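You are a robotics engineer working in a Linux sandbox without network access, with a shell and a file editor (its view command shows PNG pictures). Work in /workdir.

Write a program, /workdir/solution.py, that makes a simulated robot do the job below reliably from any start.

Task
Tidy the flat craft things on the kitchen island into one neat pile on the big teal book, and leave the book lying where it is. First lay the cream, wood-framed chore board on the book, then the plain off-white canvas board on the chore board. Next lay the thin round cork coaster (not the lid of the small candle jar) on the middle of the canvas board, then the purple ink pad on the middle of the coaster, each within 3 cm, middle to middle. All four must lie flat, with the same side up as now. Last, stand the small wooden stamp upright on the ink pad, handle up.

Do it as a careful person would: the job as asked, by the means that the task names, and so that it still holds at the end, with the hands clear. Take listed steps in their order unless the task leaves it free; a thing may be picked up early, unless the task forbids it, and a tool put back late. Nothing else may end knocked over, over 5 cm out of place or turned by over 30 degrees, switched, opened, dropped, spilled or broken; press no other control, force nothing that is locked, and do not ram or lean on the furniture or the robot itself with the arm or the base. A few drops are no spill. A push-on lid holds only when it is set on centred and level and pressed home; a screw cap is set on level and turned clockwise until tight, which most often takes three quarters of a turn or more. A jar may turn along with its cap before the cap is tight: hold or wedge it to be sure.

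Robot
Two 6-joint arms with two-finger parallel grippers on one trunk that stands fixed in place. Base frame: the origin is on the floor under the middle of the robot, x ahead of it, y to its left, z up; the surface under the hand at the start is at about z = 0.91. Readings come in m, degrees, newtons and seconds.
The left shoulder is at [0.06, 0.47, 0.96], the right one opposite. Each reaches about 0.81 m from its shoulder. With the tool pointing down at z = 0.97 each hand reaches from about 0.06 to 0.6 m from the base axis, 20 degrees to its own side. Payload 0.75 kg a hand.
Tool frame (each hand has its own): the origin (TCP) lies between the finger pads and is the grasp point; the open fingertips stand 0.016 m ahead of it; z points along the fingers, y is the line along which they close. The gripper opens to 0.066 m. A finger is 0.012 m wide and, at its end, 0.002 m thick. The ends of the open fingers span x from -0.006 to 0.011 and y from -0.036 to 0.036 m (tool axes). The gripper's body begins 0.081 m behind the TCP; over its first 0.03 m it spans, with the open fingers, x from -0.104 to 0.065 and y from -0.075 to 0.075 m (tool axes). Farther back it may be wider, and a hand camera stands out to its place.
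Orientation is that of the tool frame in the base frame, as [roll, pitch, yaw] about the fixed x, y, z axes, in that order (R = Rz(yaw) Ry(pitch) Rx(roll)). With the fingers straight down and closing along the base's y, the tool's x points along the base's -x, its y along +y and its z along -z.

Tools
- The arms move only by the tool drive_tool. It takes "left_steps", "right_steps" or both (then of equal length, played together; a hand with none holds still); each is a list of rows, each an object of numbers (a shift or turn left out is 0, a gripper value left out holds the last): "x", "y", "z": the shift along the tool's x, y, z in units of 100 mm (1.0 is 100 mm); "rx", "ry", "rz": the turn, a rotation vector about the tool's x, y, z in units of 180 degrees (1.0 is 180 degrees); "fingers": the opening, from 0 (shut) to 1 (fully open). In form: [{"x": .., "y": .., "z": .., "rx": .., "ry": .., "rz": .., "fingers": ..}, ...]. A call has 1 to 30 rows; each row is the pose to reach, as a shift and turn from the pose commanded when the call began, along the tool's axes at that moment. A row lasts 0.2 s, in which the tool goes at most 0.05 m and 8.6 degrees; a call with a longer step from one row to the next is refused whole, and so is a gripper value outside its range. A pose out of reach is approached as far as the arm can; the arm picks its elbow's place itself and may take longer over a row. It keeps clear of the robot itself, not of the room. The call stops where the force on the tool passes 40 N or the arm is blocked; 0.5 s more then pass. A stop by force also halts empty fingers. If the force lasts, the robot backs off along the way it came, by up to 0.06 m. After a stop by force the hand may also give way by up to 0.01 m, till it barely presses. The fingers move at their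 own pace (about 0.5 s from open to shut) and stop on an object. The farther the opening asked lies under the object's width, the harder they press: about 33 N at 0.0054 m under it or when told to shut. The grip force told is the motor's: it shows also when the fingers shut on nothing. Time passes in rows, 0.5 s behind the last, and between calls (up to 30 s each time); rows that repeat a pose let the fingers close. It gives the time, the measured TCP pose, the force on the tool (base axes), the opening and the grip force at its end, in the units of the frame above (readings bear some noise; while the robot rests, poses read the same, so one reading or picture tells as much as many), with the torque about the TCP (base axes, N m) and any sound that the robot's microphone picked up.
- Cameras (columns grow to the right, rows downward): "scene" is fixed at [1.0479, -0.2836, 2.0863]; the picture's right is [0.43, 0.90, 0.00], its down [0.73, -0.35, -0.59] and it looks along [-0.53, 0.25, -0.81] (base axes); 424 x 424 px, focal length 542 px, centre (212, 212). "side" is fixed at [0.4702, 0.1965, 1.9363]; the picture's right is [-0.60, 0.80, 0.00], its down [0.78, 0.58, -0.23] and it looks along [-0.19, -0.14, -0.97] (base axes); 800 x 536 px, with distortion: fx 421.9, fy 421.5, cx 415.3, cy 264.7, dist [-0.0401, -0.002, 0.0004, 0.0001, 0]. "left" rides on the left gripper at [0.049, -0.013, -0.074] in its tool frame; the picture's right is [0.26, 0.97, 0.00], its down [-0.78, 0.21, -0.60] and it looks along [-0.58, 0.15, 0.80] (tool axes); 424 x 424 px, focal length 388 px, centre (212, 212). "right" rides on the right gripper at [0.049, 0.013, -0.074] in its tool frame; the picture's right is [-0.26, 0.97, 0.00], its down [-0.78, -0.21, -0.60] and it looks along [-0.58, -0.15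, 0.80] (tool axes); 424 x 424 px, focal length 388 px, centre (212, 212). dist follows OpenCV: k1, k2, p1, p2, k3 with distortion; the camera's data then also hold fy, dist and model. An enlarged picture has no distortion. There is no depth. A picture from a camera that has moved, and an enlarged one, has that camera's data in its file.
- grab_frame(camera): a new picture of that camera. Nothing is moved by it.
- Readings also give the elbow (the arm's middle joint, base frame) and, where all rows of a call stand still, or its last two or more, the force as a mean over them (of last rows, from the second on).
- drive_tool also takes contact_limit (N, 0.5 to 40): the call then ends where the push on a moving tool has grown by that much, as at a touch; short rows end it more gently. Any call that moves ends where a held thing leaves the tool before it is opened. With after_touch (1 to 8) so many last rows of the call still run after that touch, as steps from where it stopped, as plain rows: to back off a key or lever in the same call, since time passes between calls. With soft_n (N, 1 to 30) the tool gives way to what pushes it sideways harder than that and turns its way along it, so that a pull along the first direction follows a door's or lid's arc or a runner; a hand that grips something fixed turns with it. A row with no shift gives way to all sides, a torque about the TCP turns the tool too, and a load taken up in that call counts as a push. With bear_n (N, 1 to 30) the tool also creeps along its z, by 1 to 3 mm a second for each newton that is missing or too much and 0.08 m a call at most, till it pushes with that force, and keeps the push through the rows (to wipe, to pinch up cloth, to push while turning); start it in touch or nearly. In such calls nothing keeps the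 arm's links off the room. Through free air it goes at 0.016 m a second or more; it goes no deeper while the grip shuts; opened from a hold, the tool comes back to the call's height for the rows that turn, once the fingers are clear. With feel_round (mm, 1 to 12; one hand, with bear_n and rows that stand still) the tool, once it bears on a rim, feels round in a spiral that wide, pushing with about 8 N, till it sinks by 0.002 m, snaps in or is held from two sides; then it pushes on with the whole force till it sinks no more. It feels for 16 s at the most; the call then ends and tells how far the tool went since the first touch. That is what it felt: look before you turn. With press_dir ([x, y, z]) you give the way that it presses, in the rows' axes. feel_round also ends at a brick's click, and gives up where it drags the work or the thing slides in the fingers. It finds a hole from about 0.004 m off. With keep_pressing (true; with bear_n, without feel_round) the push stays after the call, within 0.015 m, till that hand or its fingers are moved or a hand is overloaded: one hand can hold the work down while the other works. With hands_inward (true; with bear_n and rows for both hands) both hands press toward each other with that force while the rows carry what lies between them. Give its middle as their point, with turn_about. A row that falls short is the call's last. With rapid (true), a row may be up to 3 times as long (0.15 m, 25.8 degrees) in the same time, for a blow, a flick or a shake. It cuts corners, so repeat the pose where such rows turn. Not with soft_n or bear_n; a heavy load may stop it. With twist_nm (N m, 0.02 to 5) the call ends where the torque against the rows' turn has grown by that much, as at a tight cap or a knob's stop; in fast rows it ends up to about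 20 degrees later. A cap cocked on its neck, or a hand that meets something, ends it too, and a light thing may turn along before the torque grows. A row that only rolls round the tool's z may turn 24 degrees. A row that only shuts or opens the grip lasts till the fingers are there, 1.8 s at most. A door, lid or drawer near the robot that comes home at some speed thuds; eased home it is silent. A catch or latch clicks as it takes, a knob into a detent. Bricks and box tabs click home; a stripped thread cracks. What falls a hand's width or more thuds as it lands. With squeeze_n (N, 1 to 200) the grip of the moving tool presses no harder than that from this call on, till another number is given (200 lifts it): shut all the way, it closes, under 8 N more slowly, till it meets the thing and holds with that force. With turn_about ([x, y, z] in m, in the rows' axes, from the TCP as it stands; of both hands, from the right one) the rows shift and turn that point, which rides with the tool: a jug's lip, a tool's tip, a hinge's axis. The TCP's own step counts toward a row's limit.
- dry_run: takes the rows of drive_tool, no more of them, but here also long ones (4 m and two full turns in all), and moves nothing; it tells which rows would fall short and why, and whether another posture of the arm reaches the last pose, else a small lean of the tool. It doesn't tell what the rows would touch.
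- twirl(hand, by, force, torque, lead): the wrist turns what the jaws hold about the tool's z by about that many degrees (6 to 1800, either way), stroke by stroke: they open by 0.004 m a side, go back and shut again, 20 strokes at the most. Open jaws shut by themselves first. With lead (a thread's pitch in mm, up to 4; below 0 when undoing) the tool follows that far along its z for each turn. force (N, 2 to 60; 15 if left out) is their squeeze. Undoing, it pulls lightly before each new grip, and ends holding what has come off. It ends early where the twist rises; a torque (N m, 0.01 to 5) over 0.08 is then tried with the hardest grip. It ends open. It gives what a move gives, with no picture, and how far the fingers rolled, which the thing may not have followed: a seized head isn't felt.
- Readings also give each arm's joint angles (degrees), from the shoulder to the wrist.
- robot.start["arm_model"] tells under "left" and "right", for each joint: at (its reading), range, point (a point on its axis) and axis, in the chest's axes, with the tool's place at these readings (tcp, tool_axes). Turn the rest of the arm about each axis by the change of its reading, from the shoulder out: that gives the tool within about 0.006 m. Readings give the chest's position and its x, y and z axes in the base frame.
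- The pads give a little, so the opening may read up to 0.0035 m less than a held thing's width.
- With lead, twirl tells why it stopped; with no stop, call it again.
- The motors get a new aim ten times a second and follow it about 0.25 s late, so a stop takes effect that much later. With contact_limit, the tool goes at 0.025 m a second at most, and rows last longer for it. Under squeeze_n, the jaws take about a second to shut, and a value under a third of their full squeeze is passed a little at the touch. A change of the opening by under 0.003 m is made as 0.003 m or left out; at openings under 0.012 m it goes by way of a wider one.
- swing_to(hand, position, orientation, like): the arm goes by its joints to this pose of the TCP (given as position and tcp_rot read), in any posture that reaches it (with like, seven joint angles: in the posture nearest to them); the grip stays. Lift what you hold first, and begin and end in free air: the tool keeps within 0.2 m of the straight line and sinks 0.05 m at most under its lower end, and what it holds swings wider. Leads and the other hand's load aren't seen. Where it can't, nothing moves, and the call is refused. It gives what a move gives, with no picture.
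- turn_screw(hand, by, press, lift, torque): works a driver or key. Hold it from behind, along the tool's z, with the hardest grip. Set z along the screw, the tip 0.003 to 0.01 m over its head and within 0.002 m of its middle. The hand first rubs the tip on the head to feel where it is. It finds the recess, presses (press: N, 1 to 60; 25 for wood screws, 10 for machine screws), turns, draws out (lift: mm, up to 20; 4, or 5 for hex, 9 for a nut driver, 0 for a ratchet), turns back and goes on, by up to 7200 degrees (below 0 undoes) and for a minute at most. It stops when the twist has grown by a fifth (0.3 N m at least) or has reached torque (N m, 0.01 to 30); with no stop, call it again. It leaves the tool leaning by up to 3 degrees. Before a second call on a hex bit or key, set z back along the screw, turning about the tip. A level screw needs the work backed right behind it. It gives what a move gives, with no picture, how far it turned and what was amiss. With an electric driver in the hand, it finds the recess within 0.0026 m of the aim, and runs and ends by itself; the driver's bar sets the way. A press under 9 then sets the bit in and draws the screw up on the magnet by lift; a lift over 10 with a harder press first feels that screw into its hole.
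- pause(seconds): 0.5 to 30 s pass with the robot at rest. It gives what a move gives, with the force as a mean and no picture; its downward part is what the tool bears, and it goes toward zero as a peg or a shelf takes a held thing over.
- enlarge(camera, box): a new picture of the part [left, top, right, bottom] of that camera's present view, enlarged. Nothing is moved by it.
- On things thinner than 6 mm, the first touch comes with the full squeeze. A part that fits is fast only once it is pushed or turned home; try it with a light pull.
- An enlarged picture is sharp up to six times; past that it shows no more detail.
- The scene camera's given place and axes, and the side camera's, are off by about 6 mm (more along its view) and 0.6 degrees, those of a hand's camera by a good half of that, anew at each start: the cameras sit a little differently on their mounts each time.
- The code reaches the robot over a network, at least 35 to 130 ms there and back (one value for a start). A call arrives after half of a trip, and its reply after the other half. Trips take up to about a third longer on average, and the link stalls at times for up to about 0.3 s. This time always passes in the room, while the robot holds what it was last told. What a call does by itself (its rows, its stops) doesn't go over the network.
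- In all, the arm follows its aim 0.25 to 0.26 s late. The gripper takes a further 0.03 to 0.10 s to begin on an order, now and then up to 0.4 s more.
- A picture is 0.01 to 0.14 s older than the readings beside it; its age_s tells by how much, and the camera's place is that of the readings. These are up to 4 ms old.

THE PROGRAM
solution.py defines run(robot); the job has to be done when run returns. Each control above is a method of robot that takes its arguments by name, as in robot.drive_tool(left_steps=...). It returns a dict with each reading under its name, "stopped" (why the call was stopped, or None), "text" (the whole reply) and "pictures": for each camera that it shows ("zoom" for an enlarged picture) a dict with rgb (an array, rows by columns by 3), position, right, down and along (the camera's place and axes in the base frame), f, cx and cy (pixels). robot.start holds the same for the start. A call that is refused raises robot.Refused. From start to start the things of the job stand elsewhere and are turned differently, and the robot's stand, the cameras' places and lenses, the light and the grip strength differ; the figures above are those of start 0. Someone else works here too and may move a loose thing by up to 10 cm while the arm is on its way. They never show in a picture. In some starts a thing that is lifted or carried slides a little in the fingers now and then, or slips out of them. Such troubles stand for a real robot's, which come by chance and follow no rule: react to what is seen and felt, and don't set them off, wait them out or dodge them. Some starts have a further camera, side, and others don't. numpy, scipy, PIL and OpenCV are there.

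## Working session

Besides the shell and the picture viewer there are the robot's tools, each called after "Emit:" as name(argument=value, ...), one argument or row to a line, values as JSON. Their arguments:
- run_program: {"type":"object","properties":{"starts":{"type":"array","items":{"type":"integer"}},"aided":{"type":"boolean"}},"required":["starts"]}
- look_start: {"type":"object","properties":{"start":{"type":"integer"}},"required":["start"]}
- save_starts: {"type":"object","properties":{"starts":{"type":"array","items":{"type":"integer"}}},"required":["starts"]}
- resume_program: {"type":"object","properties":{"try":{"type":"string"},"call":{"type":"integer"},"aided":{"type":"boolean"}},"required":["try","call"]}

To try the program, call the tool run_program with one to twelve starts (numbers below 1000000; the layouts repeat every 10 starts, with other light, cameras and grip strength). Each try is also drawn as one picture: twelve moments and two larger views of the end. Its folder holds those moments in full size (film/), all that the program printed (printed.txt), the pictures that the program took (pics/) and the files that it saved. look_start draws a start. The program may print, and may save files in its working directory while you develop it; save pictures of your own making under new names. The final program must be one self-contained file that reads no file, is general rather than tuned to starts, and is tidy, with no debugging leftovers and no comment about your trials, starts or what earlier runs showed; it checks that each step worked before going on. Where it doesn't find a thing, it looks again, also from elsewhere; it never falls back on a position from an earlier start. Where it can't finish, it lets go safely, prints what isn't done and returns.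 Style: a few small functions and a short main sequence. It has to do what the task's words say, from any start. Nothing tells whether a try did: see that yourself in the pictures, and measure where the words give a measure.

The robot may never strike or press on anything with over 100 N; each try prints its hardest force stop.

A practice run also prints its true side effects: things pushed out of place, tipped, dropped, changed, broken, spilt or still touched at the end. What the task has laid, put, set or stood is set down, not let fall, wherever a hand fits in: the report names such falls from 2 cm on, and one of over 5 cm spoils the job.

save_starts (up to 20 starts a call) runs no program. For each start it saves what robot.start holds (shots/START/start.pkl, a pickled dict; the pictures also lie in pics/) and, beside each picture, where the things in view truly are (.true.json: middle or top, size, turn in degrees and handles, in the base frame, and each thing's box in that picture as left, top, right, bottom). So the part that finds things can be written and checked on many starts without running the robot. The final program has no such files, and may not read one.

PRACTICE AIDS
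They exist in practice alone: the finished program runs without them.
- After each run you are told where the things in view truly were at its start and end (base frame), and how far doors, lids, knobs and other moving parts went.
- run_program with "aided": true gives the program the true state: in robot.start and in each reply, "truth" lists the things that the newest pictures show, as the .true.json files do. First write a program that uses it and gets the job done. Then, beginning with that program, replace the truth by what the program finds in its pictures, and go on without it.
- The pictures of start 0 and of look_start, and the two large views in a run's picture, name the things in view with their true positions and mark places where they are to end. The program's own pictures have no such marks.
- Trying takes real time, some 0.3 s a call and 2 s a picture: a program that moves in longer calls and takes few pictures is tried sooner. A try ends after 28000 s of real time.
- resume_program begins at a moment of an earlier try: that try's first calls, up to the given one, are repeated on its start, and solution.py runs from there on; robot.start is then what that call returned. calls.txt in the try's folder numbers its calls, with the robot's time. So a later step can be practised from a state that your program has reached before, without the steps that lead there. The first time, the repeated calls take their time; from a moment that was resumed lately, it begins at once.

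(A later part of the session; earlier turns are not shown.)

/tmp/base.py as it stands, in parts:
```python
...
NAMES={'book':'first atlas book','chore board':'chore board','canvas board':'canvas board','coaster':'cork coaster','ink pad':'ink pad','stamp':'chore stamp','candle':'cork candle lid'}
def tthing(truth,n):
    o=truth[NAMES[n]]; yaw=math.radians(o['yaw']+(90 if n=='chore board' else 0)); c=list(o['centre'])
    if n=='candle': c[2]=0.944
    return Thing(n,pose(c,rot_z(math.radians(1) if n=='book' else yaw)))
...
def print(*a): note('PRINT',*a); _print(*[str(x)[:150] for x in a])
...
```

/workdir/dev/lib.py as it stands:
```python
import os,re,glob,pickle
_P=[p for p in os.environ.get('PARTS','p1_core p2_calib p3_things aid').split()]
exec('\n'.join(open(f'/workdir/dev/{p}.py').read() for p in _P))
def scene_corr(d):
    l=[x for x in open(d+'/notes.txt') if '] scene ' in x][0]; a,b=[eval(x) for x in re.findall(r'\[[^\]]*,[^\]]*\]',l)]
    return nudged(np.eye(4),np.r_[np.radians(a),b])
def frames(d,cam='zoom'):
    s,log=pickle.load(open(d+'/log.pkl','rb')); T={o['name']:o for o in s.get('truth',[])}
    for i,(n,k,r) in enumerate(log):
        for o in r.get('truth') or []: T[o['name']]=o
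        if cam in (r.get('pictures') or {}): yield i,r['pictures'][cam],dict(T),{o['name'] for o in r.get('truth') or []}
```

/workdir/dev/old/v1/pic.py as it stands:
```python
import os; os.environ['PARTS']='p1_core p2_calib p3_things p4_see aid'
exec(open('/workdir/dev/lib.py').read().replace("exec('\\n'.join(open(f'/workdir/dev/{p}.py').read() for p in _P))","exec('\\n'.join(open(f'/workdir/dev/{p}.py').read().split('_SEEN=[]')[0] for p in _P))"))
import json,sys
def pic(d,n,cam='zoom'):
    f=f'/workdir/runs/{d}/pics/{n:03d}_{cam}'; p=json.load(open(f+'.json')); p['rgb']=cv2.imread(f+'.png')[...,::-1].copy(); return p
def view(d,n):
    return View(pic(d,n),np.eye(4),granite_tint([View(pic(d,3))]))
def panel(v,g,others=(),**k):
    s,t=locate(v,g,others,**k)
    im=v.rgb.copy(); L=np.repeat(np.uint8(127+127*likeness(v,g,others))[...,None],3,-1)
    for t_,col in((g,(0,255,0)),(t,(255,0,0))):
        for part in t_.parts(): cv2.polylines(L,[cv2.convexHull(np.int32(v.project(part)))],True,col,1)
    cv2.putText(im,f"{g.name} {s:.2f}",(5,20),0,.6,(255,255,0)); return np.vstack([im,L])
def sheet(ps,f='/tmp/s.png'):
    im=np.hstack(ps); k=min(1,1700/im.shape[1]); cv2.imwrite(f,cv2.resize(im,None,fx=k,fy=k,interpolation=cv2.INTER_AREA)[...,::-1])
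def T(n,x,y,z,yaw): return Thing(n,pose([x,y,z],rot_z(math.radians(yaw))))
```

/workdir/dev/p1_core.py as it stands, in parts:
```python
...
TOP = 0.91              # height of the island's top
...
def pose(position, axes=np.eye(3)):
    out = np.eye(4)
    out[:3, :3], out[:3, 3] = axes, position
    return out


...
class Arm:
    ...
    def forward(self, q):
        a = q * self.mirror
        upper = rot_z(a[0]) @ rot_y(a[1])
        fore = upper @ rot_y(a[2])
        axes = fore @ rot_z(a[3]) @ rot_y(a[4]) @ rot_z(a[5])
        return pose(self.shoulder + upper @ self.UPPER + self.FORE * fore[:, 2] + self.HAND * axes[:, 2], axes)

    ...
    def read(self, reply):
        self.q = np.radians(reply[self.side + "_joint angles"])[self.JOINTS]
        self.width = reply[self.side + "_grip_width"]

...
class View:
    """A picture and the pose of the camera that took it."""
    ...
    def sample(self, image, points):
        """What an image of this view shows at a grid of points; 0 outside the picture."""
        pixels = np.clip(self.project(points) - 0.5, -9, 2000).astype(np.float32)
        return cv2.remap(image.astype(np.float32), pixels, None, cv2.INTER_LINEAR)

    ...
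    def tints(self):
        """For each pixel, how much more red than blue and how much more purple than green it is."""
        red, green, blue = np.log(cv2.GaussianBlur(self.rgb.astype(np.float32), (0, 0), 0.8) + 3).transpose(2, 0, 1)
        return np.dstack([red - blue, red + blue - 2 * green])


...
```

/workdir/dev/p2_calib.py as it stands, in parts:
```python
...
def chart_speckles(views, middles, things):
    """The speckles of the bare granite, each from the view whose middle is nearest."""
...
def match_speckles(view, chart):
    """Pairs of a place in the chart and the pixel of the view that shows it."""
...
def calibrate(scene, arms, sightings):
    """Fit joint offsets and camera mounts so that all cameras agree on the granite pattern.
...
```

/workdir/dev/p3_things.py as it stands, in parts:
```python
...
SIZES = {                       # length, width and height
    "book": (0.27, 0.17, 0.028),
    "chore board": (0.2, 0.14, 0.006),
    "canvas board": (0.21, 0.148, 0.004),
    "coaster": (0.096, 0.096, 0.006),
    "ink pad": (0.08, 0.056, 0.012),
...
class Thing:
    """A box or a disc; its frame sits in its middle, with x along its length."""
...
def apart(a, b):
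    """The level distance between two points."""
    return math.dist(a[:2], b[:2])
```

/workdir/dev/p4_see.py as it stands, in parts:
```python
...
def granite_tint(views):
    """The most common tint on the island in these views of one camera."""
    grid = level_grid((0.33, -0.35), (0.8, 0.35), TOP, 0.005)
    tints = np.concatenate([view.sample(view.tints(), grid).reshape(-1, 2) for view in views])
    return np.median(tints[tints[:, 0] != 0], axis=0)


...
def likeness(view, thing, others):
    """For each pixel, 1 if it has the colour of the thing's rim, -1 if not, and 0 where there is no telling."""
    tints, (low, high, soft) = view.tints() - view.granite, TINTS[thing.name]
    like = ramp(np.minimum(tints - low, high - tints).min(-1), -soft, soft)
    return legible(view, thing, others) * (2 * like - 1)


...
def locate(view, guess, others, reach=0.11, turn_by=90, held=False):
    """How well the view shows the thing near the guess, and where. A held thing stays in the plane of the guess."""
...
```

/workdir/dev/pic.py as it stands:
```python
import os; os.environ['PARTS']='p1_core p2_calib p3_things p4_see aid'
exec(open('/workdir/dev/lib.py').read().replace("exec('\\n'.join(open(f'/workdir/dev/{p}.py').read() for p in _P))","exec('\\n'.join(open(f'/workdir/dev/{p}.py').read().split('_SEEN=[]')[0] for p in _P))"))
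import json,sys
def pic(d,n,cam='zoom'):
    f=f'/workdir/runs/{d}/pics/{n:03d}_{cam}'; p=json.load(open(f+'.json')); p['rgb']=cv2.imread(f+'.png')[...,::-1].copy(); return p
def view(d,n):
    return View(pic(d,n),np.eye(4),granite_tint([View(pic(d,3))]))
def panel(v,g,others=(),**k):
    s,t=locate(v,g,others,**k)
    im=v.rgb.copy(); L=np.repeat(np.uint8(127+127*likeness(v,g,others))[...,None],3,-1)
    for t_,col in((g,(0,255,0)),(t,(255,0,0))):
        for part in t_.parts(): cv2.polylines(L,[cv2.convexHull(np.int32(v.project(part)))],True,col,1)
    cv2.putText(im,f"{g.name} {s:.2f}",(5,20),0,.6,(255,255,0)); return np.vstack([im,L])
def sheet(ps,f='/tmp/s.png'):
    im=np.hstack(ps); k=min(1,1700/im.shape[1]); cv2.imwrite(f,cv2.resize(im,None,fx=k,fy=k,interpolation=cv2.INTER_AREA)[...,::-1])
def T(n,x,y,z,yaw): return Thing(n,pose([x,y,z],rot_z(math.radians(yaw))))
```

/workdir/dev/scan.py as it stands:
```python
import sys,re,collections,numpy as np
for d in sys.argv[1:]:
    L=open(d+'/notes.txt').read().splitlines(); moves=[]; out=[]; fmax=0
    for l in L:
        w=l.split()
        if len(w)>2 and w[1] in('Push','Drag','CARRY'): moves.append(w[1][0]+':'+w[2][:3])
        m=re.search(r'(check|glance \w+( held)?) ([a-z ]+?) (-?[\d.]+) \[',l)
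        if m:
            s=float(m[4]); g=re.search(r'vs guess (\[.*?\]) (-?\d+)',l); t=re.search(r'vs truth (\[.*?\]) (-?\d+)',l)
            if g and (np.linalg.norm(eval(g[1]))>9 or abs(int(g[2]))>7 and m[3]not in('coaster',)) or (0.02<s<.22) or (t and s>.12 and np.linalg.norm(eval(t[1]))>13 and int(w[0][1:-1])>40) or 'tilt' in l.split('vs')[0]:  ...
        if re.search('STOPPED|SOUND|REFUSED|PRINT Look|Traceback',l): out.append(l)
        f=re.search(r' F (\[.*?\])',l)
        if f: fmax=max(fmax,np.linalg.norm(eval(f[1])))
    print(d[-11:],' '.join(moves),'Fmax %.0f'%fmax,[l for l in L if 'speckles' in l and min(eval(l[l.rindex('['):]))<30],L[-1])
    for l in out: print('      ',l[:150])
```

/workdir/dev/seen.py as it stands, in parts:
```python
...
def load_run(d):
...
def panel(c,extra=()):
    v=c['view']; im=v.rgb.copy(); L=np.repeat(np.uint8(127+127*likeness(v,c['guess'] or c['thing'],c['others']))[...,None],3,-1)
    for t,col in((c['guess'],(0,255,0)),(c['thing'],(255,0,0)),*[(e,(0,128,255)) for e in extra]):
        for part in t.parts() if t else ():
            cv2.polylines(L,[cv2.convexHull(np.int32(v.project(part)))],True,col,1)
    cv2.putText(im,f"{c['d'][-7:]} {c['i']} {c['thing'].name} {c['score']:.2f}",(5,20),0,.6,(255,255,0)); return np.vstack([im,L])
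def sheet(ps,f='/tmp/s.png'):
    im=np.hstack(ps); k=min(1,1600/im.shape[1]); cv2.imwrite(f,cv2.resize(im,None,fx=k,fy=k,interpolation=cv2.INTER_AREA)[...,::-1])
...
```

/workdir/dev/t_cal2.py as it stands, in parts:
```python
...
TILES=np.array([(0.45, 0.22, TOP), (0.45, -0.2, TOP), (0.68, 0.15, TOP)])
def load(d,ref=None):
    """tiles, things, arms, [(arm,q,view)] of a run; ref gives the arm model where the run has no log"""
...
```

```bash
cd /workdir && cat > dev/t_cal3.py <<'EOF'
exec(open('/workdir/dev/t_cal2.py').read().split('def resid')[0])
for d in sys.argv[1:]:
    tiles,things,arms,stops,s=load(d); S=pickle.load(open(f'/workdir/runs/{d}/seen.pkl','rb'))
    chart=chart_speckles(tiles,TILES,things)
    sg=[(a,q,v,*p) for a,q,v in stops if (p:=match_speckles(v,chart))]
    m=calibrate(tiles[0],arms,sg)
    old=[l.split('speckles ')[1].strip() for l in open(f'/workdir/runs/{d}/notes.txt') if 'speckles' in l]
    dev=[]
    for a in arms:
        q=[q for b,q,v in stops if b is a][0]; dev.append(1000*np.linalg.norm((a.forward(q+a.offset)-a.forward(q+S['arms'][a.side][0]))[:3,3]))
    print(d,[len(x[3]) for x in sg],*old,np.array(dev))
EOF
python3 dev/t_cal3.py $(cd runs; ls -d 028_*)
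```

```text
028_start101 [80, 66, 80, 80, 80, 69, 80, 80] left [80, 68, 80, 80] right [80, 68, 80, 80] [0.1 0. ]
028_start107 [80, 80, 80, 80, 52, 80, 80] left [80, 20, 80, 80] right [80, 53, 80, 80] [0.1 0.1]
028_start118 [80, 35, 80, 80, 80, 80, 80, 80] left [80, 38, 80, 80] right [80, 80, 80, 80] [0.2 0.1]
028_start126 [80, 56, 80, 80, 80, 39, 80, 80] left [80, 54, 80, 80] right [80, 44, 80, 80] [0.1 0.2]
028_start132 [80, 80, 80, 80, 80, 80, 80, 80] left [80, 80, 80, 80] right [80, 80, 80, 80] [0.1 0.1]
028_start143 [80, 50, 80, 80, 80, 80, 47] left [80, 57, 80, 80] right [80, 80, 51] [0.  0.1]
028_start155 [80, 28, 80, 80, 80, 59, 80, 80] left [80, 37, 80, 80] right [80, 60, 80, 80] [0.1 0.1]
028_start162 [80, 58, 80, 80, 80, 80, 80, 80] left [80, 65, 80, 80] right [80, 80, 80, 80] [0.1 0.1]
028_start173 [80, 56, 80, 80, 80, 80, 80] left [80, 56, 80, 80] right [80, 80, 80] [0.1 0.1]
028_start191 [80, 59, 80, 80, 80, 70, 80, 80] left [80, 56, 80, 80] right [80, 72, 80, 80] [0.1 0.2]
028_start196 [80, 48, 80, 80, 80, 38, 80, 80] left [80, 55, 80, 80] right [80, 38, 80, 80] [0.2 0.2]
028_start83 [80, 54, 80, 80, 80, 80, 64] left [80, 49, 80, 80] right [80, 80, 66] [0.1 0.1]
```

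Emit:
run_program(
  starts=[118,101,196,136,138,150,144,117,142,120,127,167],
  aided=true,
)

```text
start 118: the program ran to its end; ended at 336 s after 353 calls; force stops 0; side effects: none; picture: runs/029_start118/film.png
truly, at the start (base frame, m): chore board middle [0.418, 0.302, 0.913], turned -29.0 degrees; first atlas book middle [0.415, 0.08, 0.924], turned -179.0 degrees; canvas board middle [0.372, -0.107, 0.912], turned 180.0 degrees; cork coaster middle [0.419, -0.309, 0.913], turned 84.0 degrees; ink pad middle [0.619, 0.329, 0.916], turned -38.0 degrees; chore stamp middle [0.575, 0.242, 0.939], turned 96.0 degrees; cork candle lid middle [0.58, -0.265, 0.968], turned 90.0 degrees; cedar candle middle [0.58, -0.265, 0.935], turned 115.0 degrees; hobnail glass middle [0.45, -0.59, 0.804], turned 90.0 degrees
truly, at the end (base frame, m): chore board middle [0.412, 0.083, 0.941], turned -82.0 degrees; first atlas book middle [0.415, 0.08, 0.924], turned -78.0 degrees; canvas board middle [0.412, 0.086, 0.946], turned 180.0 degrees; cork coaster middle [0.414, 0.078, 0.951], turned 128.0 degrees; ink pad middle [0.413, 0.087, 0.96], turned 0.0 degrees; chore stamp middle [0.413, 0.088, 0.995], turned 96.0 degrees; hobnail glass middle [0.45, -0.59, 0.804], turned 90.0 degrees
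truly, parts that move: thermometer power key slides from 0 (shut) to 2 (open) mm: -0 at the start, -0 to -0 on the way, -0 at the end
Looking again: the chore board has moved.
The pile stands.

start 101: the program ran to its end; ended at 357 s after 363 calls; force stops 0; side effects: none; picture: runs/029_start101/film.png
truly, at the start (base frame, m): chore board middle [0.385, 0.262, 0.913], turned 135.0 degrees; first atlas book middle [0.415, 0.03, 0.924], turned -179.0 degrees; canvas board middle [0.384, -0.171, 0.912], turned -179.0 degrees; cork coaster middle [0.45, -0.356, 0.913], turned -31.0 degrees; ink pad middle [0.638, 0.266, 0.916], turned 18.0 degrees; chore stamp middle [0.578, 0.188, 0.939], turned 69.0 degrees; cork candle lid middle [0.58, -0.315, 0.968], turned 90.0 degrees; cedar candle middle [0.58, -0.315, 0.935], turned 115.0 degrees
truly, at the end (base frame, m): chore board middle [0.411, 0.033, 0.941], turned 90.0 degrees; first atlas book middle [0.415, 0.03, 0.924], turned -74.0 degrees; canvas board middle [0.412, 0.034, 0.946], turned -180.0 degrees; cork coaster middle [0.415, 0.034, 0.951], turned -21.0 degrees; ink pad middle [0.414, 0.035, 0.96], turned -1.0 degrees; chore stamp middle [0.414, 0.034, 0.995], turned 69.0 degrees; cork candle lid middle [0.58, -0.315, 0.968], turned 90.0 degrees; cedar candle middle [0.58, -0.315, 0.935], turned 115.0 degrees
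truly, parts that move: thermometer power key slides from 0 (shut) to 2 (open) mm: -0 at the start, -0 to -0 on the way, -0 at the end
Looking again: the chore board has moved.
The pile stands.

start 196: the program ran to its end; ended at 353 s after 346 calls; force stops 0; side effects: none; picture: runs/029_start196/film.png
truly, at the start (base frame, m): chore board middle [0.379, 0.367, 0.913], turned 71.0 degrees; first atlas book middle [0.415, 0.13, 0.924], turned -179.0 degrees; canvas board middle [0.372, -0.069, 0.912], turned -179.0 degrees; cork coaster middle [0.452, -0.271, 0.915], turned -84.0 degrees; ink pad middle [0.615, 0.365, 0.916], turned 18.0 degrees; chore stamp middle [0.598, 0.171, 0.939], turned 19.0 degrees; hobnail glass middle [0.45, -0.54, 0.804], turned 90.0 degrees; cork candle lid middle [0.58, -0.215, 0.968], turned 90.0 degrees; cedar candle middle [0.58, -0.215, 0.935], turned 115.0 degrees
truly, at the end (base frame, m): chore board middle [0.414, 0.133, 0.941], turned 90.0 degrees; first atlas book middle [0.415, 0.13, 0.924], turned -96.0 degrees; canvas board middle [0.415, 0.134, 0.946], turned -180.0 degrees; cork coaster middle [0.418, 0.134, 0.951], turned -91.0 degrees; ink pad middle [0.419, 0.134, 0.96], turned 0.0 degrees; chore stamp middle [0.419, 0.134, 0.995], turned 21.0 degrees; hobnail glass middle [0.45, -0.54, 0.804], turned 90.0 degrees
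truly, parts that move: thermometer power key slides from 0 (shut) to 2 (open) mm: -0 at the start, -0 to -0 on the way, -0 at the end
Looking again: the chore board has moved.
The pile stands.

start 136: the program ran to its end; ended at 344 s after 348 calls; force stops 0; side effects: none; picture: runs/029_start136/film.png
truly, at the start (base frame, m): chore board middle [0.379, 0.367, 0.913], turned 71.0 degrees; first atlas book middle [0.415, 0.13, 0.924], turned -179.0 degrees; canvas board middle [0.372, -0.069, 0.912], turned -179.0 degrees; cork coaster middle [0.452, -0.271, 0.915], turned -84.0 degrees; ink pad middle [0.615, 0.365, 0.916], turned 18.0 degrees; chore stamp middle [0.598, 0.171, 0.939], turned 19.0 degrees; hobnail glass middle [0.45, -0.54, 0.804], turned 90.0 degrees; cork candle lid middle [0.58, -0.215, 0.968], turned 90.0 degrees; cedar candle middle [0.58, -0.215, 0.935], turned 115.0 degrees
truly, at the end (base frame, m): chore board middle [0.41, 0.135, 0.941], turned 89.0 degrees; first atlas book middle [0.415, 0.13, 0.924], turned -72.0 degrees; canvas board middle [0.411, 0.134, 0.946], turned -179.0 degrees; cork coaster middle [0.41, 0.132, 0.951], turned -82.0 degrees; ink pad middle [0.412, 0.135, 0.96], turned 2.0 degrees; chore stamp middle [0.413, 0.139, 0.995], turned 21.0 degrees; hobnail glass middle [0.45, -0.54, 0.804], turned 90.0 degrees
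truly, parts that move: thermometer power key slides from 0 (shut) to 2 (open) mm: -0 at the start, -0 to -0 on the way, -0 at the end
The pile stands.

start 138: the program ran to its end; ended at 357 s after 340 calls; force stops 0; side effects: none; picture: runs/029_start138/film.png
truly, at the start (base frame, m): chore board middle [0.418, 0.302, 0.913], turned -29.0 degrees; first atlas book middle [0.415, 0.08, 0.924], turned -179.0 degrees; canvas board middle [0.372, -0.107, 0.912], turned 180.0 degrees; cork coaster middle [0.419, -0.309, 0.913], turned 84.0 degrees; ink pad middle [0.619, 0.329, 0.916], turned -38.0 degrees; chore stamp middle [0.575, 0.242, 0.939], turned 96.0 degrees; cork candle lid middle [0.58, -0.265, 0.968], turned 90.0 degrees; cedar candle middle [0.58, -0.265, 0.935], turned 115.0 degrees; hobnail glass middle [0.45, -0.59, 0.804], turned 90.0 degrees
truly, at the end (base frame, m): chore board middle [0.414, 0.081, 0.941], turned -90.0 degrees; first atlas book middle [0.415, 0.08, 0.924], turned 105.0 degrees; canvas board middle [0.416, 0.077, 0.946], turned 179.0 degrees; cork coaster middle [0.418, 0.072, 0.951], turned 113.0 degrees; ink pad middle [0.42, 0.075, 0.96], turned 2.0 degrees; chore stamp middle [0.42, 0.074, 0.995], turned 96.0 degrees; hobnail glass middle [0.45, -0.59, 0.804], turned 90.0 degrees
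truly, parts that move: thermometer power key slides from 0 (shut) to 2 (open) mm: -0 at the start, -0 to -0 on the way, -0 at the end
The pile stands.

start 150: the program ran to its end; ended at 352 s after 357 calls; force stops 0; side effects: none; picture: runs/029_start150/film.png
truly, at the start (base frame, m): chore board middle [0.344, 0.251, 0.913], turned 88.0 degrees; first atlas book middle [0.415, 0.08, 0.924], turned -179.0 degrees; canvas board middle [0.39, -0.131, 0.912], turned 162.0 degrees; cork coaster middle [0.324, -0.317, 0.913], turned -85.0 degrees; ink pad middle [0.624, 0.292, 0.916], turned 5.0 degrees; chore stamp middle [0.629, 0.12, 0.939], turned -140.0 degrees; cork candle lid middle [0.58, -0.265, 0.968], turned 90.0 degrees; cedar candle middle [0.58, -0.265, 0.935], turned 115.0 degrees
truly, at the end (base frame, m): chore board middle [0.413, 0.081, 0.941], turned 88.0 degrees; first atlas book middle [0.415, 0.08, 0.924], turned 76.0 degrees; canvas board middle [0.41, 0.074, 0.946], turned 179.0 degrees; cork coaster middle [0.412, 0.074, 0.951], turned -58.0 degrees; ink pad middle [0.413, 0.073, 0.96], turned -2.0 degrees; chore stamp middle [0.411, 0.067, 0.995], turned -142.0 degrees; hobnail glass middle [0.45, -0.59, 0.804], turned 90.0 degrees
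truly, parts that move: thermometer power key slides from 0 (shut) to 2 (open) mm: -0 at the start, -0 to -0 on the way, -0 at the end
Looking again: the canvas board has moved.
The pile stands.

start 144: the program ran to its end; ended at 367 s after 363 calls; force stops 0; side effects: none; picture: runs/029_start144/film.png
truly, at the start (base frame, m): chore board middle [0.338, 0.313, 0.913], turned 155.0 degrees; first atlas book middle [0.415, 0.08, 0.924], turned -179.0 degrees; canvas board middle [0.372, -0.139, 0.912], turned -158.0 degrees; cork coaster middle [0.371, -0.312, 0.913], turned -77.0 degrees; ink pad middle [0.624, 0.288, 0.916], turned 33.0 degrees; chore stamp middle [0.528, 0.281, 0.939], turned 67.0 degrees; cork candle lid middle [0.58, -0.265, 0.968], turned 90.0 degrees; cedar candle middle [0.58, -0.265, 0.935], turned 115.0 degrees
truly, at the end (base frame, m): chore board middle [0.415, 0.081, 0.941], turned 88.0 degrees; first atlas book middle [0.415, 0.08, 0.924], turned 123.0 degrees; canvas board middle [0.412, 0.077, 0.946], turned -180.0 degrees; cork coaster middle [0.416, 0.077, 0.951], turned -49.0 degrees; ink pad middle [0.418, 0.08, 0.96], turned 1.0 degrees; chore stamp middle [0.42, 0.08, 0.995], turned 67.0 degrees
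truly, parts that move: thermometer power key slides from 0 (shut) to 2 (open) mm: -0 at the start, -0 to -0 on the way, -0 at the end
Looking again: the chore board has moved.
The pile stands.

start 117: the program ran to its end; ended at 362 s after 369 calls; force stops 0; side effects: none; picture: runs/029_start117/film.png
truly, at the start (base frame, m): chore board middle [0.418, 0.318, 0.913], turned 128.0 degrees; first atlas book middle [0.465, 0.08, 0.924], turned -179.0 degrees; canvas board middle [0.419, -0.124, 0.912], turned 168.0 degrees; cork coaster middle [0.423, -0.301, 0.913], turned 98.0 degrees; ink pad middle [0.611, 0.287, 0.916], turned 130.0 degrees; chore stamp middle [0.705, 0.272, 0.939], turned 140.0 degrees; cork candle lid middle [0.63, -0.265, 0.968], turned 90.0 degrees; cedar candle middle [0.63, -0.265, 0.935], turned 115.0 degrees; gadget drawer middle [0.548, 0.021, 0.768], slid to 0.0 (shut 0.0, open 0.42)
truly, at the end (base frame, m): chore board middle [0.466, 0.078, 0.941], turned 89.0 degrees; first atlas book middle [0.465, 0.08, 0.924], turned 84.0 degrees; canvas board middle [0.463, 0.078, 0.946], turned 178.0 degrees; cork coaster middle [0.465, 0.075, 0.951], turned 94.0 degrees; ink pad middle [0.464, 0.074, 0.96], turned 91.0 degrees; chore stamp middle [0.463, 0.073, 0.995], turned 140.0 degrees
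truly, parts that move: gadget drawer slides from 0 (shut) to 420 (open) mm: 0 at the start, 0 to 0 on the way, 0 at the end; thermometer power key slides from 0 (shut) to 2 (open) mm: -0 at the start, -0 to -0 on the way, -0 at the end
Looking again: the ink pad has moved.
The pile stands.

start 142: the program ran to its end; ended at 344 s after 342 calls; force stops 0; side effects: none; picture: runs/029_start142/film.png
truly, at the start (base frame, m): chore board middle [0.364, 0.285, 0.913], turned 3.0 degrees; first atlas book middle [0.415, 0.08, 0.924], turned -179.0 degrees; canvas board middle [0.342, -0.104, 0.912], turned -4.0 degrees; cork coaster middle [0.384, -0.301, 0.913], turned 79.0 degrees; ink pad middle [0.613, 0.3, 0.916], turned 93.0 degrees; chore stamp middle [0.609, 0.207, 0.939], turned 14.0 degrees; cork candle lid middle [0.58, -0.265, 0.968], turned 90.0 degrees; cedar candle middle [0.58, -0.265, 0.935], turned 115.0 degrees
truly, at the end (base frame, m): chore board middle [0.418, 0.085, 0.941], turned -90.0 degrees; first atlas book middle [0.415, 0.08, 0.924], turned -116.0 degrees; canvas board middle [0.419, 0.084, 0.946], turned -1.0 degrees; cork coaster middle [0.419, 0.082, 0.951], turned 126.0 degrees; ink pad middle [0.42, 0.08, 0.96], turned 91.0 degrees; chore stamp middle [0.42, 0.08, 0.995], turned 16.0 degrees; hobnail glass middle [0.45, -0.59, 0.804], turned 90.0 degrees
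The pile stands.

start 120: the program ran to its end; ended at 340 s after 336 calls; force stops 0; side effects: none; picture: runs/029_start120/film.png
truly, at the start (base frame, m): chore board middle [0.344, 0.251, 0.913], turned 88.0 degrees; first atlas book middle [0.415, 0.08, 0.924], turned -179.0 degrees; canvas board middle [0.39, -0.131, 0.912], turned 162.0 degrees; cork coaster middle [0.324, -0.317, 0.913], turned -85.0 degrees; ink pad middle [0.624, 0.292, 0.916], turned 5.0 degrees; chore stamp middle [0.629, 0.12, 0.939], turned -140.0 degrees; cork candle lid middle [0.58, -0.265, 0.968], turned 90.0 degrees; cedar candle middle [0.58, -0.265, 0.935], turned 115.0 degrees
truly, at the end (base frame, m): chore board middle [0.413, 0.081, 0.941], turned 89.0 degrees; first atlas book middle [0.415, 0.08, 0.924], turned 95.0 degrees; canvas board middle [0.415, 0.078, 0.946], turned 178.0 degrees; cork coaster middle [0.415, 0.078, 0.951], turned -48.0 degrees; ink pad middle [0.418, 0.078, 0.96], turned -1.0 degrees; chore stamp middle [0.417, 0.079, 0.995], turned -140.0 degrees; hobnail glass middle [0.45, -0.59, 0.804], turned 90.0 degrees
truly, parts that move: thermometer power key slides from 0 (shut) to 2 (open) mm: -0 at the start, -0 to -0 on the way, -0 at the end
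The pile stands.

start 127: the program ran to its end; ended at 359 s after 351 calls; force stops 0; side effects: none; picture: runs/029_start127/film.png
truly, at the start (base frame, m): chore board middle [0.418, 0.318, 0.913], turned 128.0 degrees; first atlas book middle [0.465, 0.08, 0.924], turned -179.0 degrees; canvas board middle [0.419, -0.124, 0.912], turned 168.0 degrees; cork coaster middle [0.423, -0.301, 0.913], turned 98.0 degrees; ink pad middle [0.611, 0.287, 0.916], turned 130.0 degrees; chore stamp middle [0.705, 0.272, 0.939], turned 140.0 degrees; cork candle lid middle [0.63, -0.265, 0.968], turned 90.0 degrees; gadget drawer middle [0.548, 0.021, 0.768], slid to 0.0 (shut 0.0, open 0.42); cedar candle middle [0.63, -0.265, 0.935], turned 115.0 degrees
truly, at the end (base frame, m): chore board middle [0.466, 0.082, 0.941], turned 88.0 degrees; first atlas book middle [0.465, 0.08, 0.924], turned -135.0 degrees; canvas board middle [0.468, 0.08, 0.946], turned 179.0 degrees; cork coaster middle [0.468, 0.077, 0.951], turned 94.0 degrees; ink pad middle [0.466, 0.079, 0.96], turned 90.0 degrees; chore stamp middle [0.465, 0.08, 0.995], turned 141.0 degrees
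truly, parts that move: gadget drawer slides from 0 (shut) to 420 (open) mm: 0 at the start, 0 to 0 on the way, 0 at the end; thermometer power key slides from 0 (shut) to 2 (open) mm: -0 at the start, -0 to -0 on the way, -0 at the end
The pile stands.

start 167: the program ran to its end; ended at 346 s after 351 calls; force stops 0; side effects: none; picture: runs/029_start167/film.png
truly, at the start (base frame, m): chore board middle [0.418, 0.318, 0.913], turned 128.0 degrees; first atlas book middle [0.465, 0.08, 0.924], turned -179.0 degrees; canvas board middle [0.419, -0.124, 0.912], turned 168.0 degrees; cork coaster middle [0.423, -0.301, 0.913], turned 98.0 degrees; ink pad middle [0.611, 0.287, 0.916], turned 130.0 degrees; chore stamp middle [0.705, 0.272, 0.939], turned 140.0 degrees; cork candle lid middle [0.63, -0.265, 0.968], turned 90.0 degrees; gadget drawer middle [0.548, 0.021, 0.768], slid to 0.0 (shut 0.0, open 0.42); cedar candle middle [0.63, -0.265, 0.935], turned 115.0 degrees
truly, at the end (base frame, m): chore board middle [0.469, 0.081, 0.941], turned 89.0 degrees; first atlas book middle [0.465, 0.08, 0.924], turned -176.0 degrees; canvas board middle [0.47, 0.08, 0.946], turned -178.0 degrees; cork coaster middle [0.475, 0.079, 0.951], turned 94.0 degrees; ink pad middle [0.475, 0.08, 0.96], turned 91.0 degrees; chore stamp middle [0.469, 0.079, 0.995], turned 140.0 degrees
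truly, parts that move: gadget drawer slides from 0 (shut) to 420 (open) mm: 0 at the start, 0 to 0 on the way, 0 at the end; thermometer power key slides from 0 (shut) to 2 (open) mm: -0 at the start, -0 to -0 on the way, -0 at the end
The pile stands.
```

```bash
cd /workdir; for d in runs/029_*; do echo "== $d $(grep -m1 ' front ' $d/notes.txt | cut -c6-30)"; grep -B1 -A1 sameness $d/notes.txt | grep -E "glance still|sameness|PRINT" | cut -c1-150; grep -E "glance hand (coaster|chore|canvas)" $d/notes.txt | cut -c1-150; done
```

```text
== runs/029_start101 front [-0.006, 0.255] cpu
[116]       glance still chore board 0.49 [0.369, 0.031, 0.941] 1  vs guess [51, 2, 0] 1 vs truth [-5, -2, 0] 0 tilt 0
[116]       sameness -0.0239
[118] PRINT Looking again: the chore board has moved.
[151]       glance still canvas board 0.26 [0.382, -0.204, 0.912] -2  vs guess [2, -31, 0] -3 vs truth [-2, -33, 0] -3 tilt 0
[151]       sameness 0.8983
[155]       glance still canvas board 0.25 [0.382, -0.219, 0.912] -2  vs guess [2, -46, 0] -3 vs truth [-2, -48, 0] -3 tilt 0
[155]       sameness 0.875
[229]       glance hand coaster 0.25 [0.447, -0.356, 0.913] 0  vs guess [0, 1, 0] 0 vs truth [-3, 0, 0] 0 tilt 0
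[234]       glance hand coaster 0.26 [0.447, -0.356, 0.913] 0  vs guess [0, 1, 0] 0 vs truth [-3, 0, 0] 0 tilt 0
== runs/029_start117 front [0.006, 0.306] cpu 
[275]       glance still ink pad 0.43 [0.533, 0.347, 0.916] -53  vs guess [-76, 59, 0] -3 vs truth [-1, -3, 0] -3 tilt 0
[275]       sameness 0.0892
[278] PRINT Looking again: the ink pad has moved.
== runs/029_start118 front [-0.0, 0.265] cpu 1
[54]       glance still chore board 0.6 [0.414, 0.305, 0.913] 61  vs guess [-10, -1, 0] 0 vs truth [26, 5, 0] 0 tilt 0
[54]       sameness -0.1997
[54] PRINT Looking again: the chore board has moved.
[147]       glance still canvas board 0.42 [0.377, -0.1, 0.912] 0  vs guess [1, 7, 0] 0 vs truth [5, 7, 0] 0 tilt 0
[147]       sameness 0.8741
[149]       glance still canvas board 0.42 [0.377, -0.1, 0.912] 0  vs guess [1, 7, 0] 0 vs truth [5, 7, 0] 0 tilt 0
[149]       sameness 0.9054
[221]       glance still coaster 0.03 [0.42, -0.27, 0.913] 0  vs guess [-4, 39, 0] 0 vs truth [1, 39, 0] 0 tilt 0
[221]       sameness 1.0
[225]       glance still coaster 0.03 [0.427, -0.288, 0.913] 0  vs guess [3, 21, 0] 0 vs truth [8, 21, 0] 0 tilt 0
[225]       sameness 1.0
[222]       glance hand coaster 0.25 [0.424, -0.307, 0.913] 0  vs guess [0, 2, 0] 0 vs truth [5, 2, 0] 0 tilt 0
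[226]       glance hand coaster 0.24 [0.424, -0.307, 0.913] 0  vs guess [0, 2, 0] 0 vs truth [5, 2, 0] 0 tilt 0
== runs/029_start120 front [-0.009, 0.257] cpu
== runs/029_start127 front [-0.0, 0.307] cpu 1
== runs/029_start136 front [-0.0, 0.254] cpu 1
[138]       glance still canvas board 0.18 [0.371, -0.137, 0.912] -16  vs guess [5, -68, 0] -17 vs truth [-1, -68, 0] -17 tilt 0
[138]       sameness 0.8992
[140]       glance still canvas board 0.29 [0.367, -0.146, 0.912] -13  vs guess [1, -77, 0] -14 vs truth [-5, -77, 0] -14 tilt 0
[140]       sameness 0.9023
[216]       glance hand coaster 0.2 [0.446, -0.269, 0.913] 0  vs guess [0, 1, 0] 0 vs truth [-6, 2, -2] 0 tilt 2
[219]       glance hand coaster 0.21 [0.446, -0.269, 0.913] 0  vs guess [0, 1, 0] 0 vs truth [-6, 2, -2] 0 tilt 2
== runs/029_start138 front [-0.0, 0.265] cpu 1
== runs/029_start142 front [-0.003, 0.258] cpu
== runs/029_start144 front [-0.009, 0.265] cpu
[54]       glance still chore board 0.68 [0.366, 0.304, 0.913] 65  vs guess [28, -12, 0] 0 vs truth [0, 3, 0] 1 tilt 0
[54]       sameness 0.232
[54] PRINT Looking again: the chore board has moved.
== runs/029_start150 front [-0.009, 0.259] cpu
[131]       glance still canvas board 0.44 [0.4, -0.129, 0.912] -17  vs guess [10, 0, 0] 1 vs truth [-32, 2, 0] 1 tilt 0
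[131]       sameness 0.06
[131] PRINT Looking again: the canvas board has moved.
== runs/029_start167 front [0.003, 0.308] cpu 
== runs/029_start196 front [0.003, 0.254] cpu 
[54]       glance still chore board 0.76 [0.413, 0.355, 0.913] -19  vs guess [38, -13, 0] 0 vs truth [-12, 3, 0] -1 tilt 0
[54]       sameness 0.0811
[54] PRINT Looking again: the chore board has moved.
[142]       glance still canvas board 0.16 [0.368, -0.099, 0.912] 1  vs guess [1, -31, 0] 0 vs truth [-4, -30, 0] 0 tilt 0
[142]       sameness 0.8704
[221]       glance hand coaster 0.24 [0.447, -0.269, 0.913] 0  vs guess [0, 1, 0] 0 vs truth [-5, 2, -2] 0 tilt 2
```

```bash
cd /workdir && python3 dev/scan.py runs/029_* | grep -vE "glance still|held coaster|PRINT" | cut -c1-160; cat dev/inj_drop.py; cat dev/mkinj.sh
```

```text
29_start101 D:cho C:cho D:cho P:cho P:can C:can P:can P:coa C:coa C:ink C:sta Fmax 34 [] [363] real 925 cpu 47
       [203] check chore board 0.18 [0.405, 0.031, 0.941] 0 vs truth [-6, -2, 0] 0 tilt 0
       [237] glance scene coaster 0.03 [0.247, -0.113, 0.913] 0 vs guess [-30, 6, 0] 0 vs truth [-34, 5, 0] 0 tilt 0
29_start117 P:cho C:cho D:cho P:can C:can P:can P:coa C:coa C:ink C:ink C:sta Fmax 27 [] [369] real 955 cpu 48
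29_start118 P:cho P:cho C:cho D:cho P:can C:can P:can P:coa C:coa C:ink C:sta Fmax 32 [] [353] real 867 cpu 48
       [74] glance scene chore board 0.55 [0.313, 0.321, 0.913] 62 vs guess [1, 10, 0] 1 vs truth [4, 2, 0] 1 tilt 0
       [197] check book 0.32 [0.42, 0.095, 0.924] 0 vs truth [5, 15, 0] -1 tilt 90
       [229] glance scene coaster 0.15 [0.284, -0.052, 0.913] 0 vs guess [-2, 11, 0] 0 vs truth [5, 10, 0] 0 tilt 0
       [298] glance scene held ink pad 0.53 [0.42, 0.072, 0.986] -2 vs guess [2, -9, 0] -2 vs truth [7, -6, 6] -2 tilt 3
       [323] glance hand stamp 0.58 [0.58, 0.243, 0.939] -75 vs guess [-1, 0, 0] 10 vs truth [5, 1, 0] 9 tilt 0
29_start120 P:cho C:cho D:cho P:can C:can P:can P:coa C:coa C:ink C:sta Fmax 30 [] [336] real 875 cpu 45
29_start127 P:cho C:cho D:cho P:can C:can P:can P:coa C:coa C:ink C:sta Fmax 29 [] [351] real 915 cpu 45
       [324] glance hand stamp 0.51 [0.698, 0.273, 0.939] -30 vs guess [-4, 0, 0] 12 vs truth [-7, 1, 0] 10 tilt 0
29_start136 D:cho C:cho D:cho P:can C:can P:can P:coa C:coa C:ink C:sta Fmax 29 [] [348] real 880 cpu 43
       [61] glance scene chore board 0.64 [0.329, 0.333, 0.913] -20 vs guess [8, 5, 0] -1 vs truth [-5, 0, 0] 0 tilt 0
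       [216] glance hand coaster 0.2 [0.446, -0.269, 0.913] 0 vs guess [0, 1, 0] 0 vs truth [-6, 2, -2] 0 tilt 2
       [219] glance hand coaster 0.21 [0.446, -0.269, 0.913] 0 vs guess [0, 1, 0] 0 vs truth [-6, 2, -2] 0 tilt 2
       [306] check coaster 0.21 [0.405, 0.135, 0.951] 0 vs truth [-5, 2, 0] 0 tilt 0
29_start138 P:cho C:cho D:cho P:can C:can P:can P:coa C:coa C:ink C:sta Fmax 28 ['[26] speckles left [80, 24, 80, 80]'] [340] real 986 cpu 44
       [61] glance scene chore board 0.56 [0.319, 0.329, 0.913] 61 vs guess [7, 21, 0] 0 vs truth [3, 2, 0] 0 tilt 0
       [217] glance scene coaster 0.16 [0.266, -0.098, 0.913] 0 vs guess [-20, -31, 0] 0 vs truth [-14, -34, 0] 0 tilt 0
29_start142 P:cho C:cho D:cho P:can C:can P:can P:coa C:coa C:ink C:sta Fmax 26 [] [342] real 910 cpu 47
       [279] glance hand ink pad 0.04 [0.611, 0.294, 0.916] -93 vs guess [-4, -7, 0] -5 vs truth [-2, -6, 0] -6 tilt 0
       [310] glance hand stamp 0.61 [0.61, 0.208, 0.939] 5 vs guess [0, 0, 0] -12 vs truth [1, 1, 0] -9 tilt 0
29_start144 D:cho P:cho C:cho D:cho P:can C:can P:can P:coa C:coa C:ink C:sta Fmax 29 [] [363] real 986 cpu 48
29_start150 P:cho C:cho D:cho P:can P:can C:can P:can P:coa C:coa C:ink C:sta Fmax 31 [] [357] real 889 cpu 46
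29_start167 P:cho C:cho D:cho P:can C:can P:can P:coa C:coa C:ink C:sta Fmax 29 ['[26] speckles left [80, 27, 80, 80]'] [351] real 959 cpu 47
       [118] glance scene chore board 0.46 [0.457, 0.078, 0.941] -1 vs guess [-11, -2, 0] -1 vs truth [-4, -1, 0] 0 tilt 0
29_start196 D:cho D:cho C:cho D:cho P:can C:can P:can P:coa C:coa C:ink C:sta Fmax 25 [] [346] real 927 cpu 46
       [192] check chore board 0.21 [0.409, 0.134, 0.941] -1 vs truth [-5, 1, 0] -1 tilt 0
       [224] glance scene coaster 0.12 [0.275, -0.008, 0.913] 0 vs guess [0, 4, 0] 0 vs truth [-5, 6, 0] 0 tilt 0

# ======== dev: injected drops
_bring=bring; _DROP=set(PILE[1:]); _R=[]
def bring(bench, carry):
    name=carry.thing.name
    if not _R: _R.append(np.random.default_rng(int(_REC.start['pictures']['scene']['rgb'].sum())))
    if name not in _DROP: return _bring(bench,carry)
    _DROP.discard(name)
    arm,path=carry.arm,carry.path(); k=int(_R[0].integers(1,6))
    arm.move(path[0],step=0.012); arm.move(*path[1:k+1],step=.02)
    with suppress(Trouble):
        if isinstance(carry,Pinch):
            arm.grip(carry.width+0.003)
            arm.read(_REC.drive_tool(**{arm.side+'_steps':[dict(z=-0.5,fingers=.4)]*2},rapid=True))
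            arm.read(_REC.drive_tool(**{arm.side+'_steps':[dict(z=0.001,fingers=.4)]}))
            arm.forget_aim()
        else: arm.grip(OPEN)
    note('STATE DROPPED',name,k)
    raise Trouble('dropped')
#!/bin/bash
cd /workdir; cat dev/p1_core.py dev/p2_calib.py dev/p3_things.py dev/p4_see.py dev/p4b_bench.py dev/p5_plan.py dev/p6_act.py dev/aid.py dev/aid2.py $1 dev/wrap.py > solution.py; python3 -c "import solution"
```

```bash
cd /workdir && cat > dev/t_shots.py <<'EOF'
exec(open('/workdir/dev/seen.py').read().rsplit("if __name__",1)[0])
import json,collections
R=collections.defaultdict(list)
for d in sorted(glob.glob('/workdir/shots/*'),key=lambda d:int(d.split('/')[-1]))[int(sys.argv[1])::2]:
    s=pickle.load(open(d+'/start.pkl','rb')); J=json.load(open(d+'/pics/000_scene.true.json')); J=J if isinstance(J,list) else J.get('things',J)
    T={o['name']:o for o in J}; v=View(s['pictures']['scene']); v.granite=granite_tint([v]); found={}
    # the picture at twice the size, as a rough stand-in for the enlarged ones
    v.rgb=cv2.resize(v.rgb,None,fx=2,fy=2,interpolation=cv2.INTER_CUBIC); v.focal*=2; v.centre=v.centre*2
    for n in SIZES:
        sc,t=locate(v,Thing(n,pose([0.5,0.03,TOP+SIZES[n][2]/2])),list(found.values()),reach=.45)
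        if sc>.12: found[n]=t
        if NAMES[n] in T: R[n].append((round(float(sc),2),int(d.split('/')[-1]),round(1000*apart(t.centre,tthing(T,n).centre))))
pickle.dump(dict(R),open(f'/tmp/shots{sys.argv[1]}.pkl','wb'))
EOF
(python3 dev/t_shots.py 0 & python3 dev/t_shots.py 1; wait); python3 - <<'EOF'
import pickle,numpy as np
A,B=[pickle.load(open(f'/tmp/shots{k}.pkl','rb')) for k in(0,1)]
for n in A:
    L=sorted(A[n]+B[n]); print(n,len(L),'lowest',L[:7],'\n    far',[l for l in L if l[2]>35])
EOF
cd /workdir; for n in "canvas board" "chore board" coaster stamp "ink pad" book; do echo "$n: $(for d in runs/02[089]_*; do grep "check $n" $d/notes.txt | grep -E ", 0\.9[123][0-9]?\]" | awk -v d=${d##*t} -v k=$(echo $n | wc -w) '{print $(3+k)"@"d}' | sort -n | head -1; done | sort -n | head -8 | tr '\n' ' ')"; done
```

```text
book 120 lowest [(0.22, 136, 13), (0.27, 138, 24), (0.29, 12, 9), (0.29, 128, 11), (0.31, 101, 3), (0.32, 126, 4), (0.37, 150, 1)] 
    far []
chore board 120 lowest [(0.11, 128, 17), (0.17, 16, 30), (0.25, 118, 22), (0.27, 150, 7), (0.3, 140, 9), (0.33, 162, 32), (0.36, 3, 19)] 
    far [(0.7, 138, 40)]
canvas board 120 lowest [(0.04, 128, 579), (0.31, 149, 1), (0.35, 167, 13), (0.37, 1, 25), (0.37, 109, 4), (0.38, 107, 7), (0.38, 159, 2)] 
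    far [(0.04, 128, 579)]
coaster 120 lowest [(0.06, 191, 6), (0.16, 1, 20), (0.3, 167, 19), (0.31, 151, 19), (0.38, 8, 17), (0.42, 131, 16), (0.5, 164, 8)] 
    far []
ink pad 120 lowest [(0.33, 128, 13), (0.34, 132, 11), (0.35, 162, 14), (0.4, 138, 39), (0.46, 16, 13), (0.48, 136, 20), (0.5, 109, 9)] 
    far [(0.4, 138, 39)]
stamp 120 lowest [(-0.1, 0, 409), (-0.05, 159, 482), (-0.04, 7, 558), (-0.03, 197, 615), (0.05, 115, 488), (0.05, 187, 565), (0.06, 15, 476)] 
    far [(-0.1, 0, 409), (-0.05, 159, 482), (-0.04, 7, 558), (-0.03, 197, 615), (0.05, 115, 488), (0.05, 187, 565), (0.06, 15, 476), (0.06, 163, 458), (0.07, 147, 573), (0.08, 135, 503), (0.09, 165, 500), (0.09, 195, 472), (0.1, 194, 591), (0.11, 117, 611), (0.11, 129, 475), (0.11, 158, 540), (0.11, 198, 529), (0.12, 178, 527), (0.13, 8, 535), (0.14, 13, 453), (0.15, 139, 507), (0.16, 119, 479), (0.17, 113, 464), (0.17, 177, 587), (0.17, 184, 532), (0.18, 145, 480), (0.18, 164, 524), (0.19, 151, 547), (0.19, 167, 505), (0.2, 17, 599), (0.23, 183, 444), (0.23, 188, 485), (0.24, 153, 457), (0.26, 137, 632), (0.29, 1, 536), (0.47, 128, 174), (0.65, 138, 38)]
candle 114 lowest [(-0.01, 191, 38), (0.02, 167, 79), (0.1, 188, 52), (0.2, 131, 14), (0.21, 164, 59), (0.21, 184, 41), (0.21, 185, 20)] 
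    far [(-0.01, 191, 38), (0.02, 167, 79), (0.1, 188, 52), (0.21, 164, 59), (0.21, 184, 41), (0.25, 137, 52), (0.29, 128, 452)]
canvas board: 0.36@167 0.38@83 0.39@173 0.4@107 0.45@136 0.48@138 0.49@191 0.49@196 
chore board: 0.4@162 0.43@132 0.57@127 0.57@142 0.59@120 0.59@150 0.6@118 0.6@118 
coaster: 0.21@191 0.41@167 0.48@83 0.56@72 0.57@62 0.57@63 0.58@64 0.61@61 
stamp: 0.63@61 0.64@167 0.65@75 0.67@63 0.67@72 0.68@196 0.7@65 0.71@126 
ink pad: 0.46@162 0.5@132 0.5@138 0.54@118 0.56@118 0.59@83 0.6@136 0.63@167 
book: 0.26@136 0.29@138 0.32@118 0.34@101 0.35@101 0.35@126 0.35@173 0.38@150 
```

```bash
cd /workdir && grep -m3 "check coaster" runs/028_start191/notes.txt | cut -c1-90; grep -m3 "check book" runs/029_start136/notes.txt | cut -c1-90; python3 - <<'EOF'
exec(open('/workdir/dev/seen.py').read().rsplit("if __name__",1)[0])
ps=[]
for d,n in (('028_start191','coaster'),('028_start191','candle'),('029_start136','book'),('028_start162','chore board')):
    c=[c for c in load_run('/workdir/runs/'+d).values() if c['tag']=='check' and c['thing'].name==n][0]; ps.append(panel(c))
    if n=='coaster':
        v=c['view']; t=c['thing']; P=np.array([[t.centre+(0,k,.003) for k in np.linspace(-.04,.04,5)]]); print(v.sample(v.tints()-v.granite,P).round(2).tolist(), v.sample(v.tints()-v.granite,P+(0.07,0,0)).round(2).tolist())
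s=pickle.load(open('/workdir/shots/128/start.pkl','rb')); v=View(s['pictures']['scene']); v.granite=granite_tint([v]); print(v.granite)
L=np.repeat(np.uint8(127+127*likeness(v,Thing('canvas board',pose([0,0,0])),[]))[...,None],3,-1)
ps.append(np.vstack([v.rgb,L])); sheet(ps)
EOF
```

```text
[10]       check coaster 0.21 [0.442, -0.352, 0.913] 0  vs truth [-8, 4, 0] 0 tilt 0
[45]       check coaster 0.21 [0.446, -0.363, 0.913] 0  vs truth [-4, -7, 0] 0 tilt 0
[69]       check coaster 0.24 [0.446, -0.36, 0.913] 0  vs truth [-4, -4, 0] 0 tilt 0
[7]       check book 0.26 [0.404, 0.125, 0.924] 0  vs truth [-11, -5, 0] -1 tilt 90
[48]       check book 0.45 [0.411, 0.126, 0.924] 0  vs truth [-4, -4, 0] -1 tilt 90
[76]       check book 0.49 [0.411, 0.136, 0.924] 0  vs truth [-4, 6, 0] -1 tilt 90
[[[0.10999999940395355, 0.11999999731779099], [0.17000000178813934, 0.14000000059604645], [0.2800000011920929, 0.09000000357627869], [0.36000001430511475, 0.05999999865889549], [0.46000000834465027, 0.009999999776482582]]] [[[0.05999999865889549, -0.0], [-0.009999999776482582, 0.029999999329447746], [-0.009999999776482582, 0.029999999329447746], [-0.05000000074505806, 0.029999999329447746], [-0.019999999552965164, 0.019999999552965164]]]
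[ 0.2770186 -0.2064034]
```

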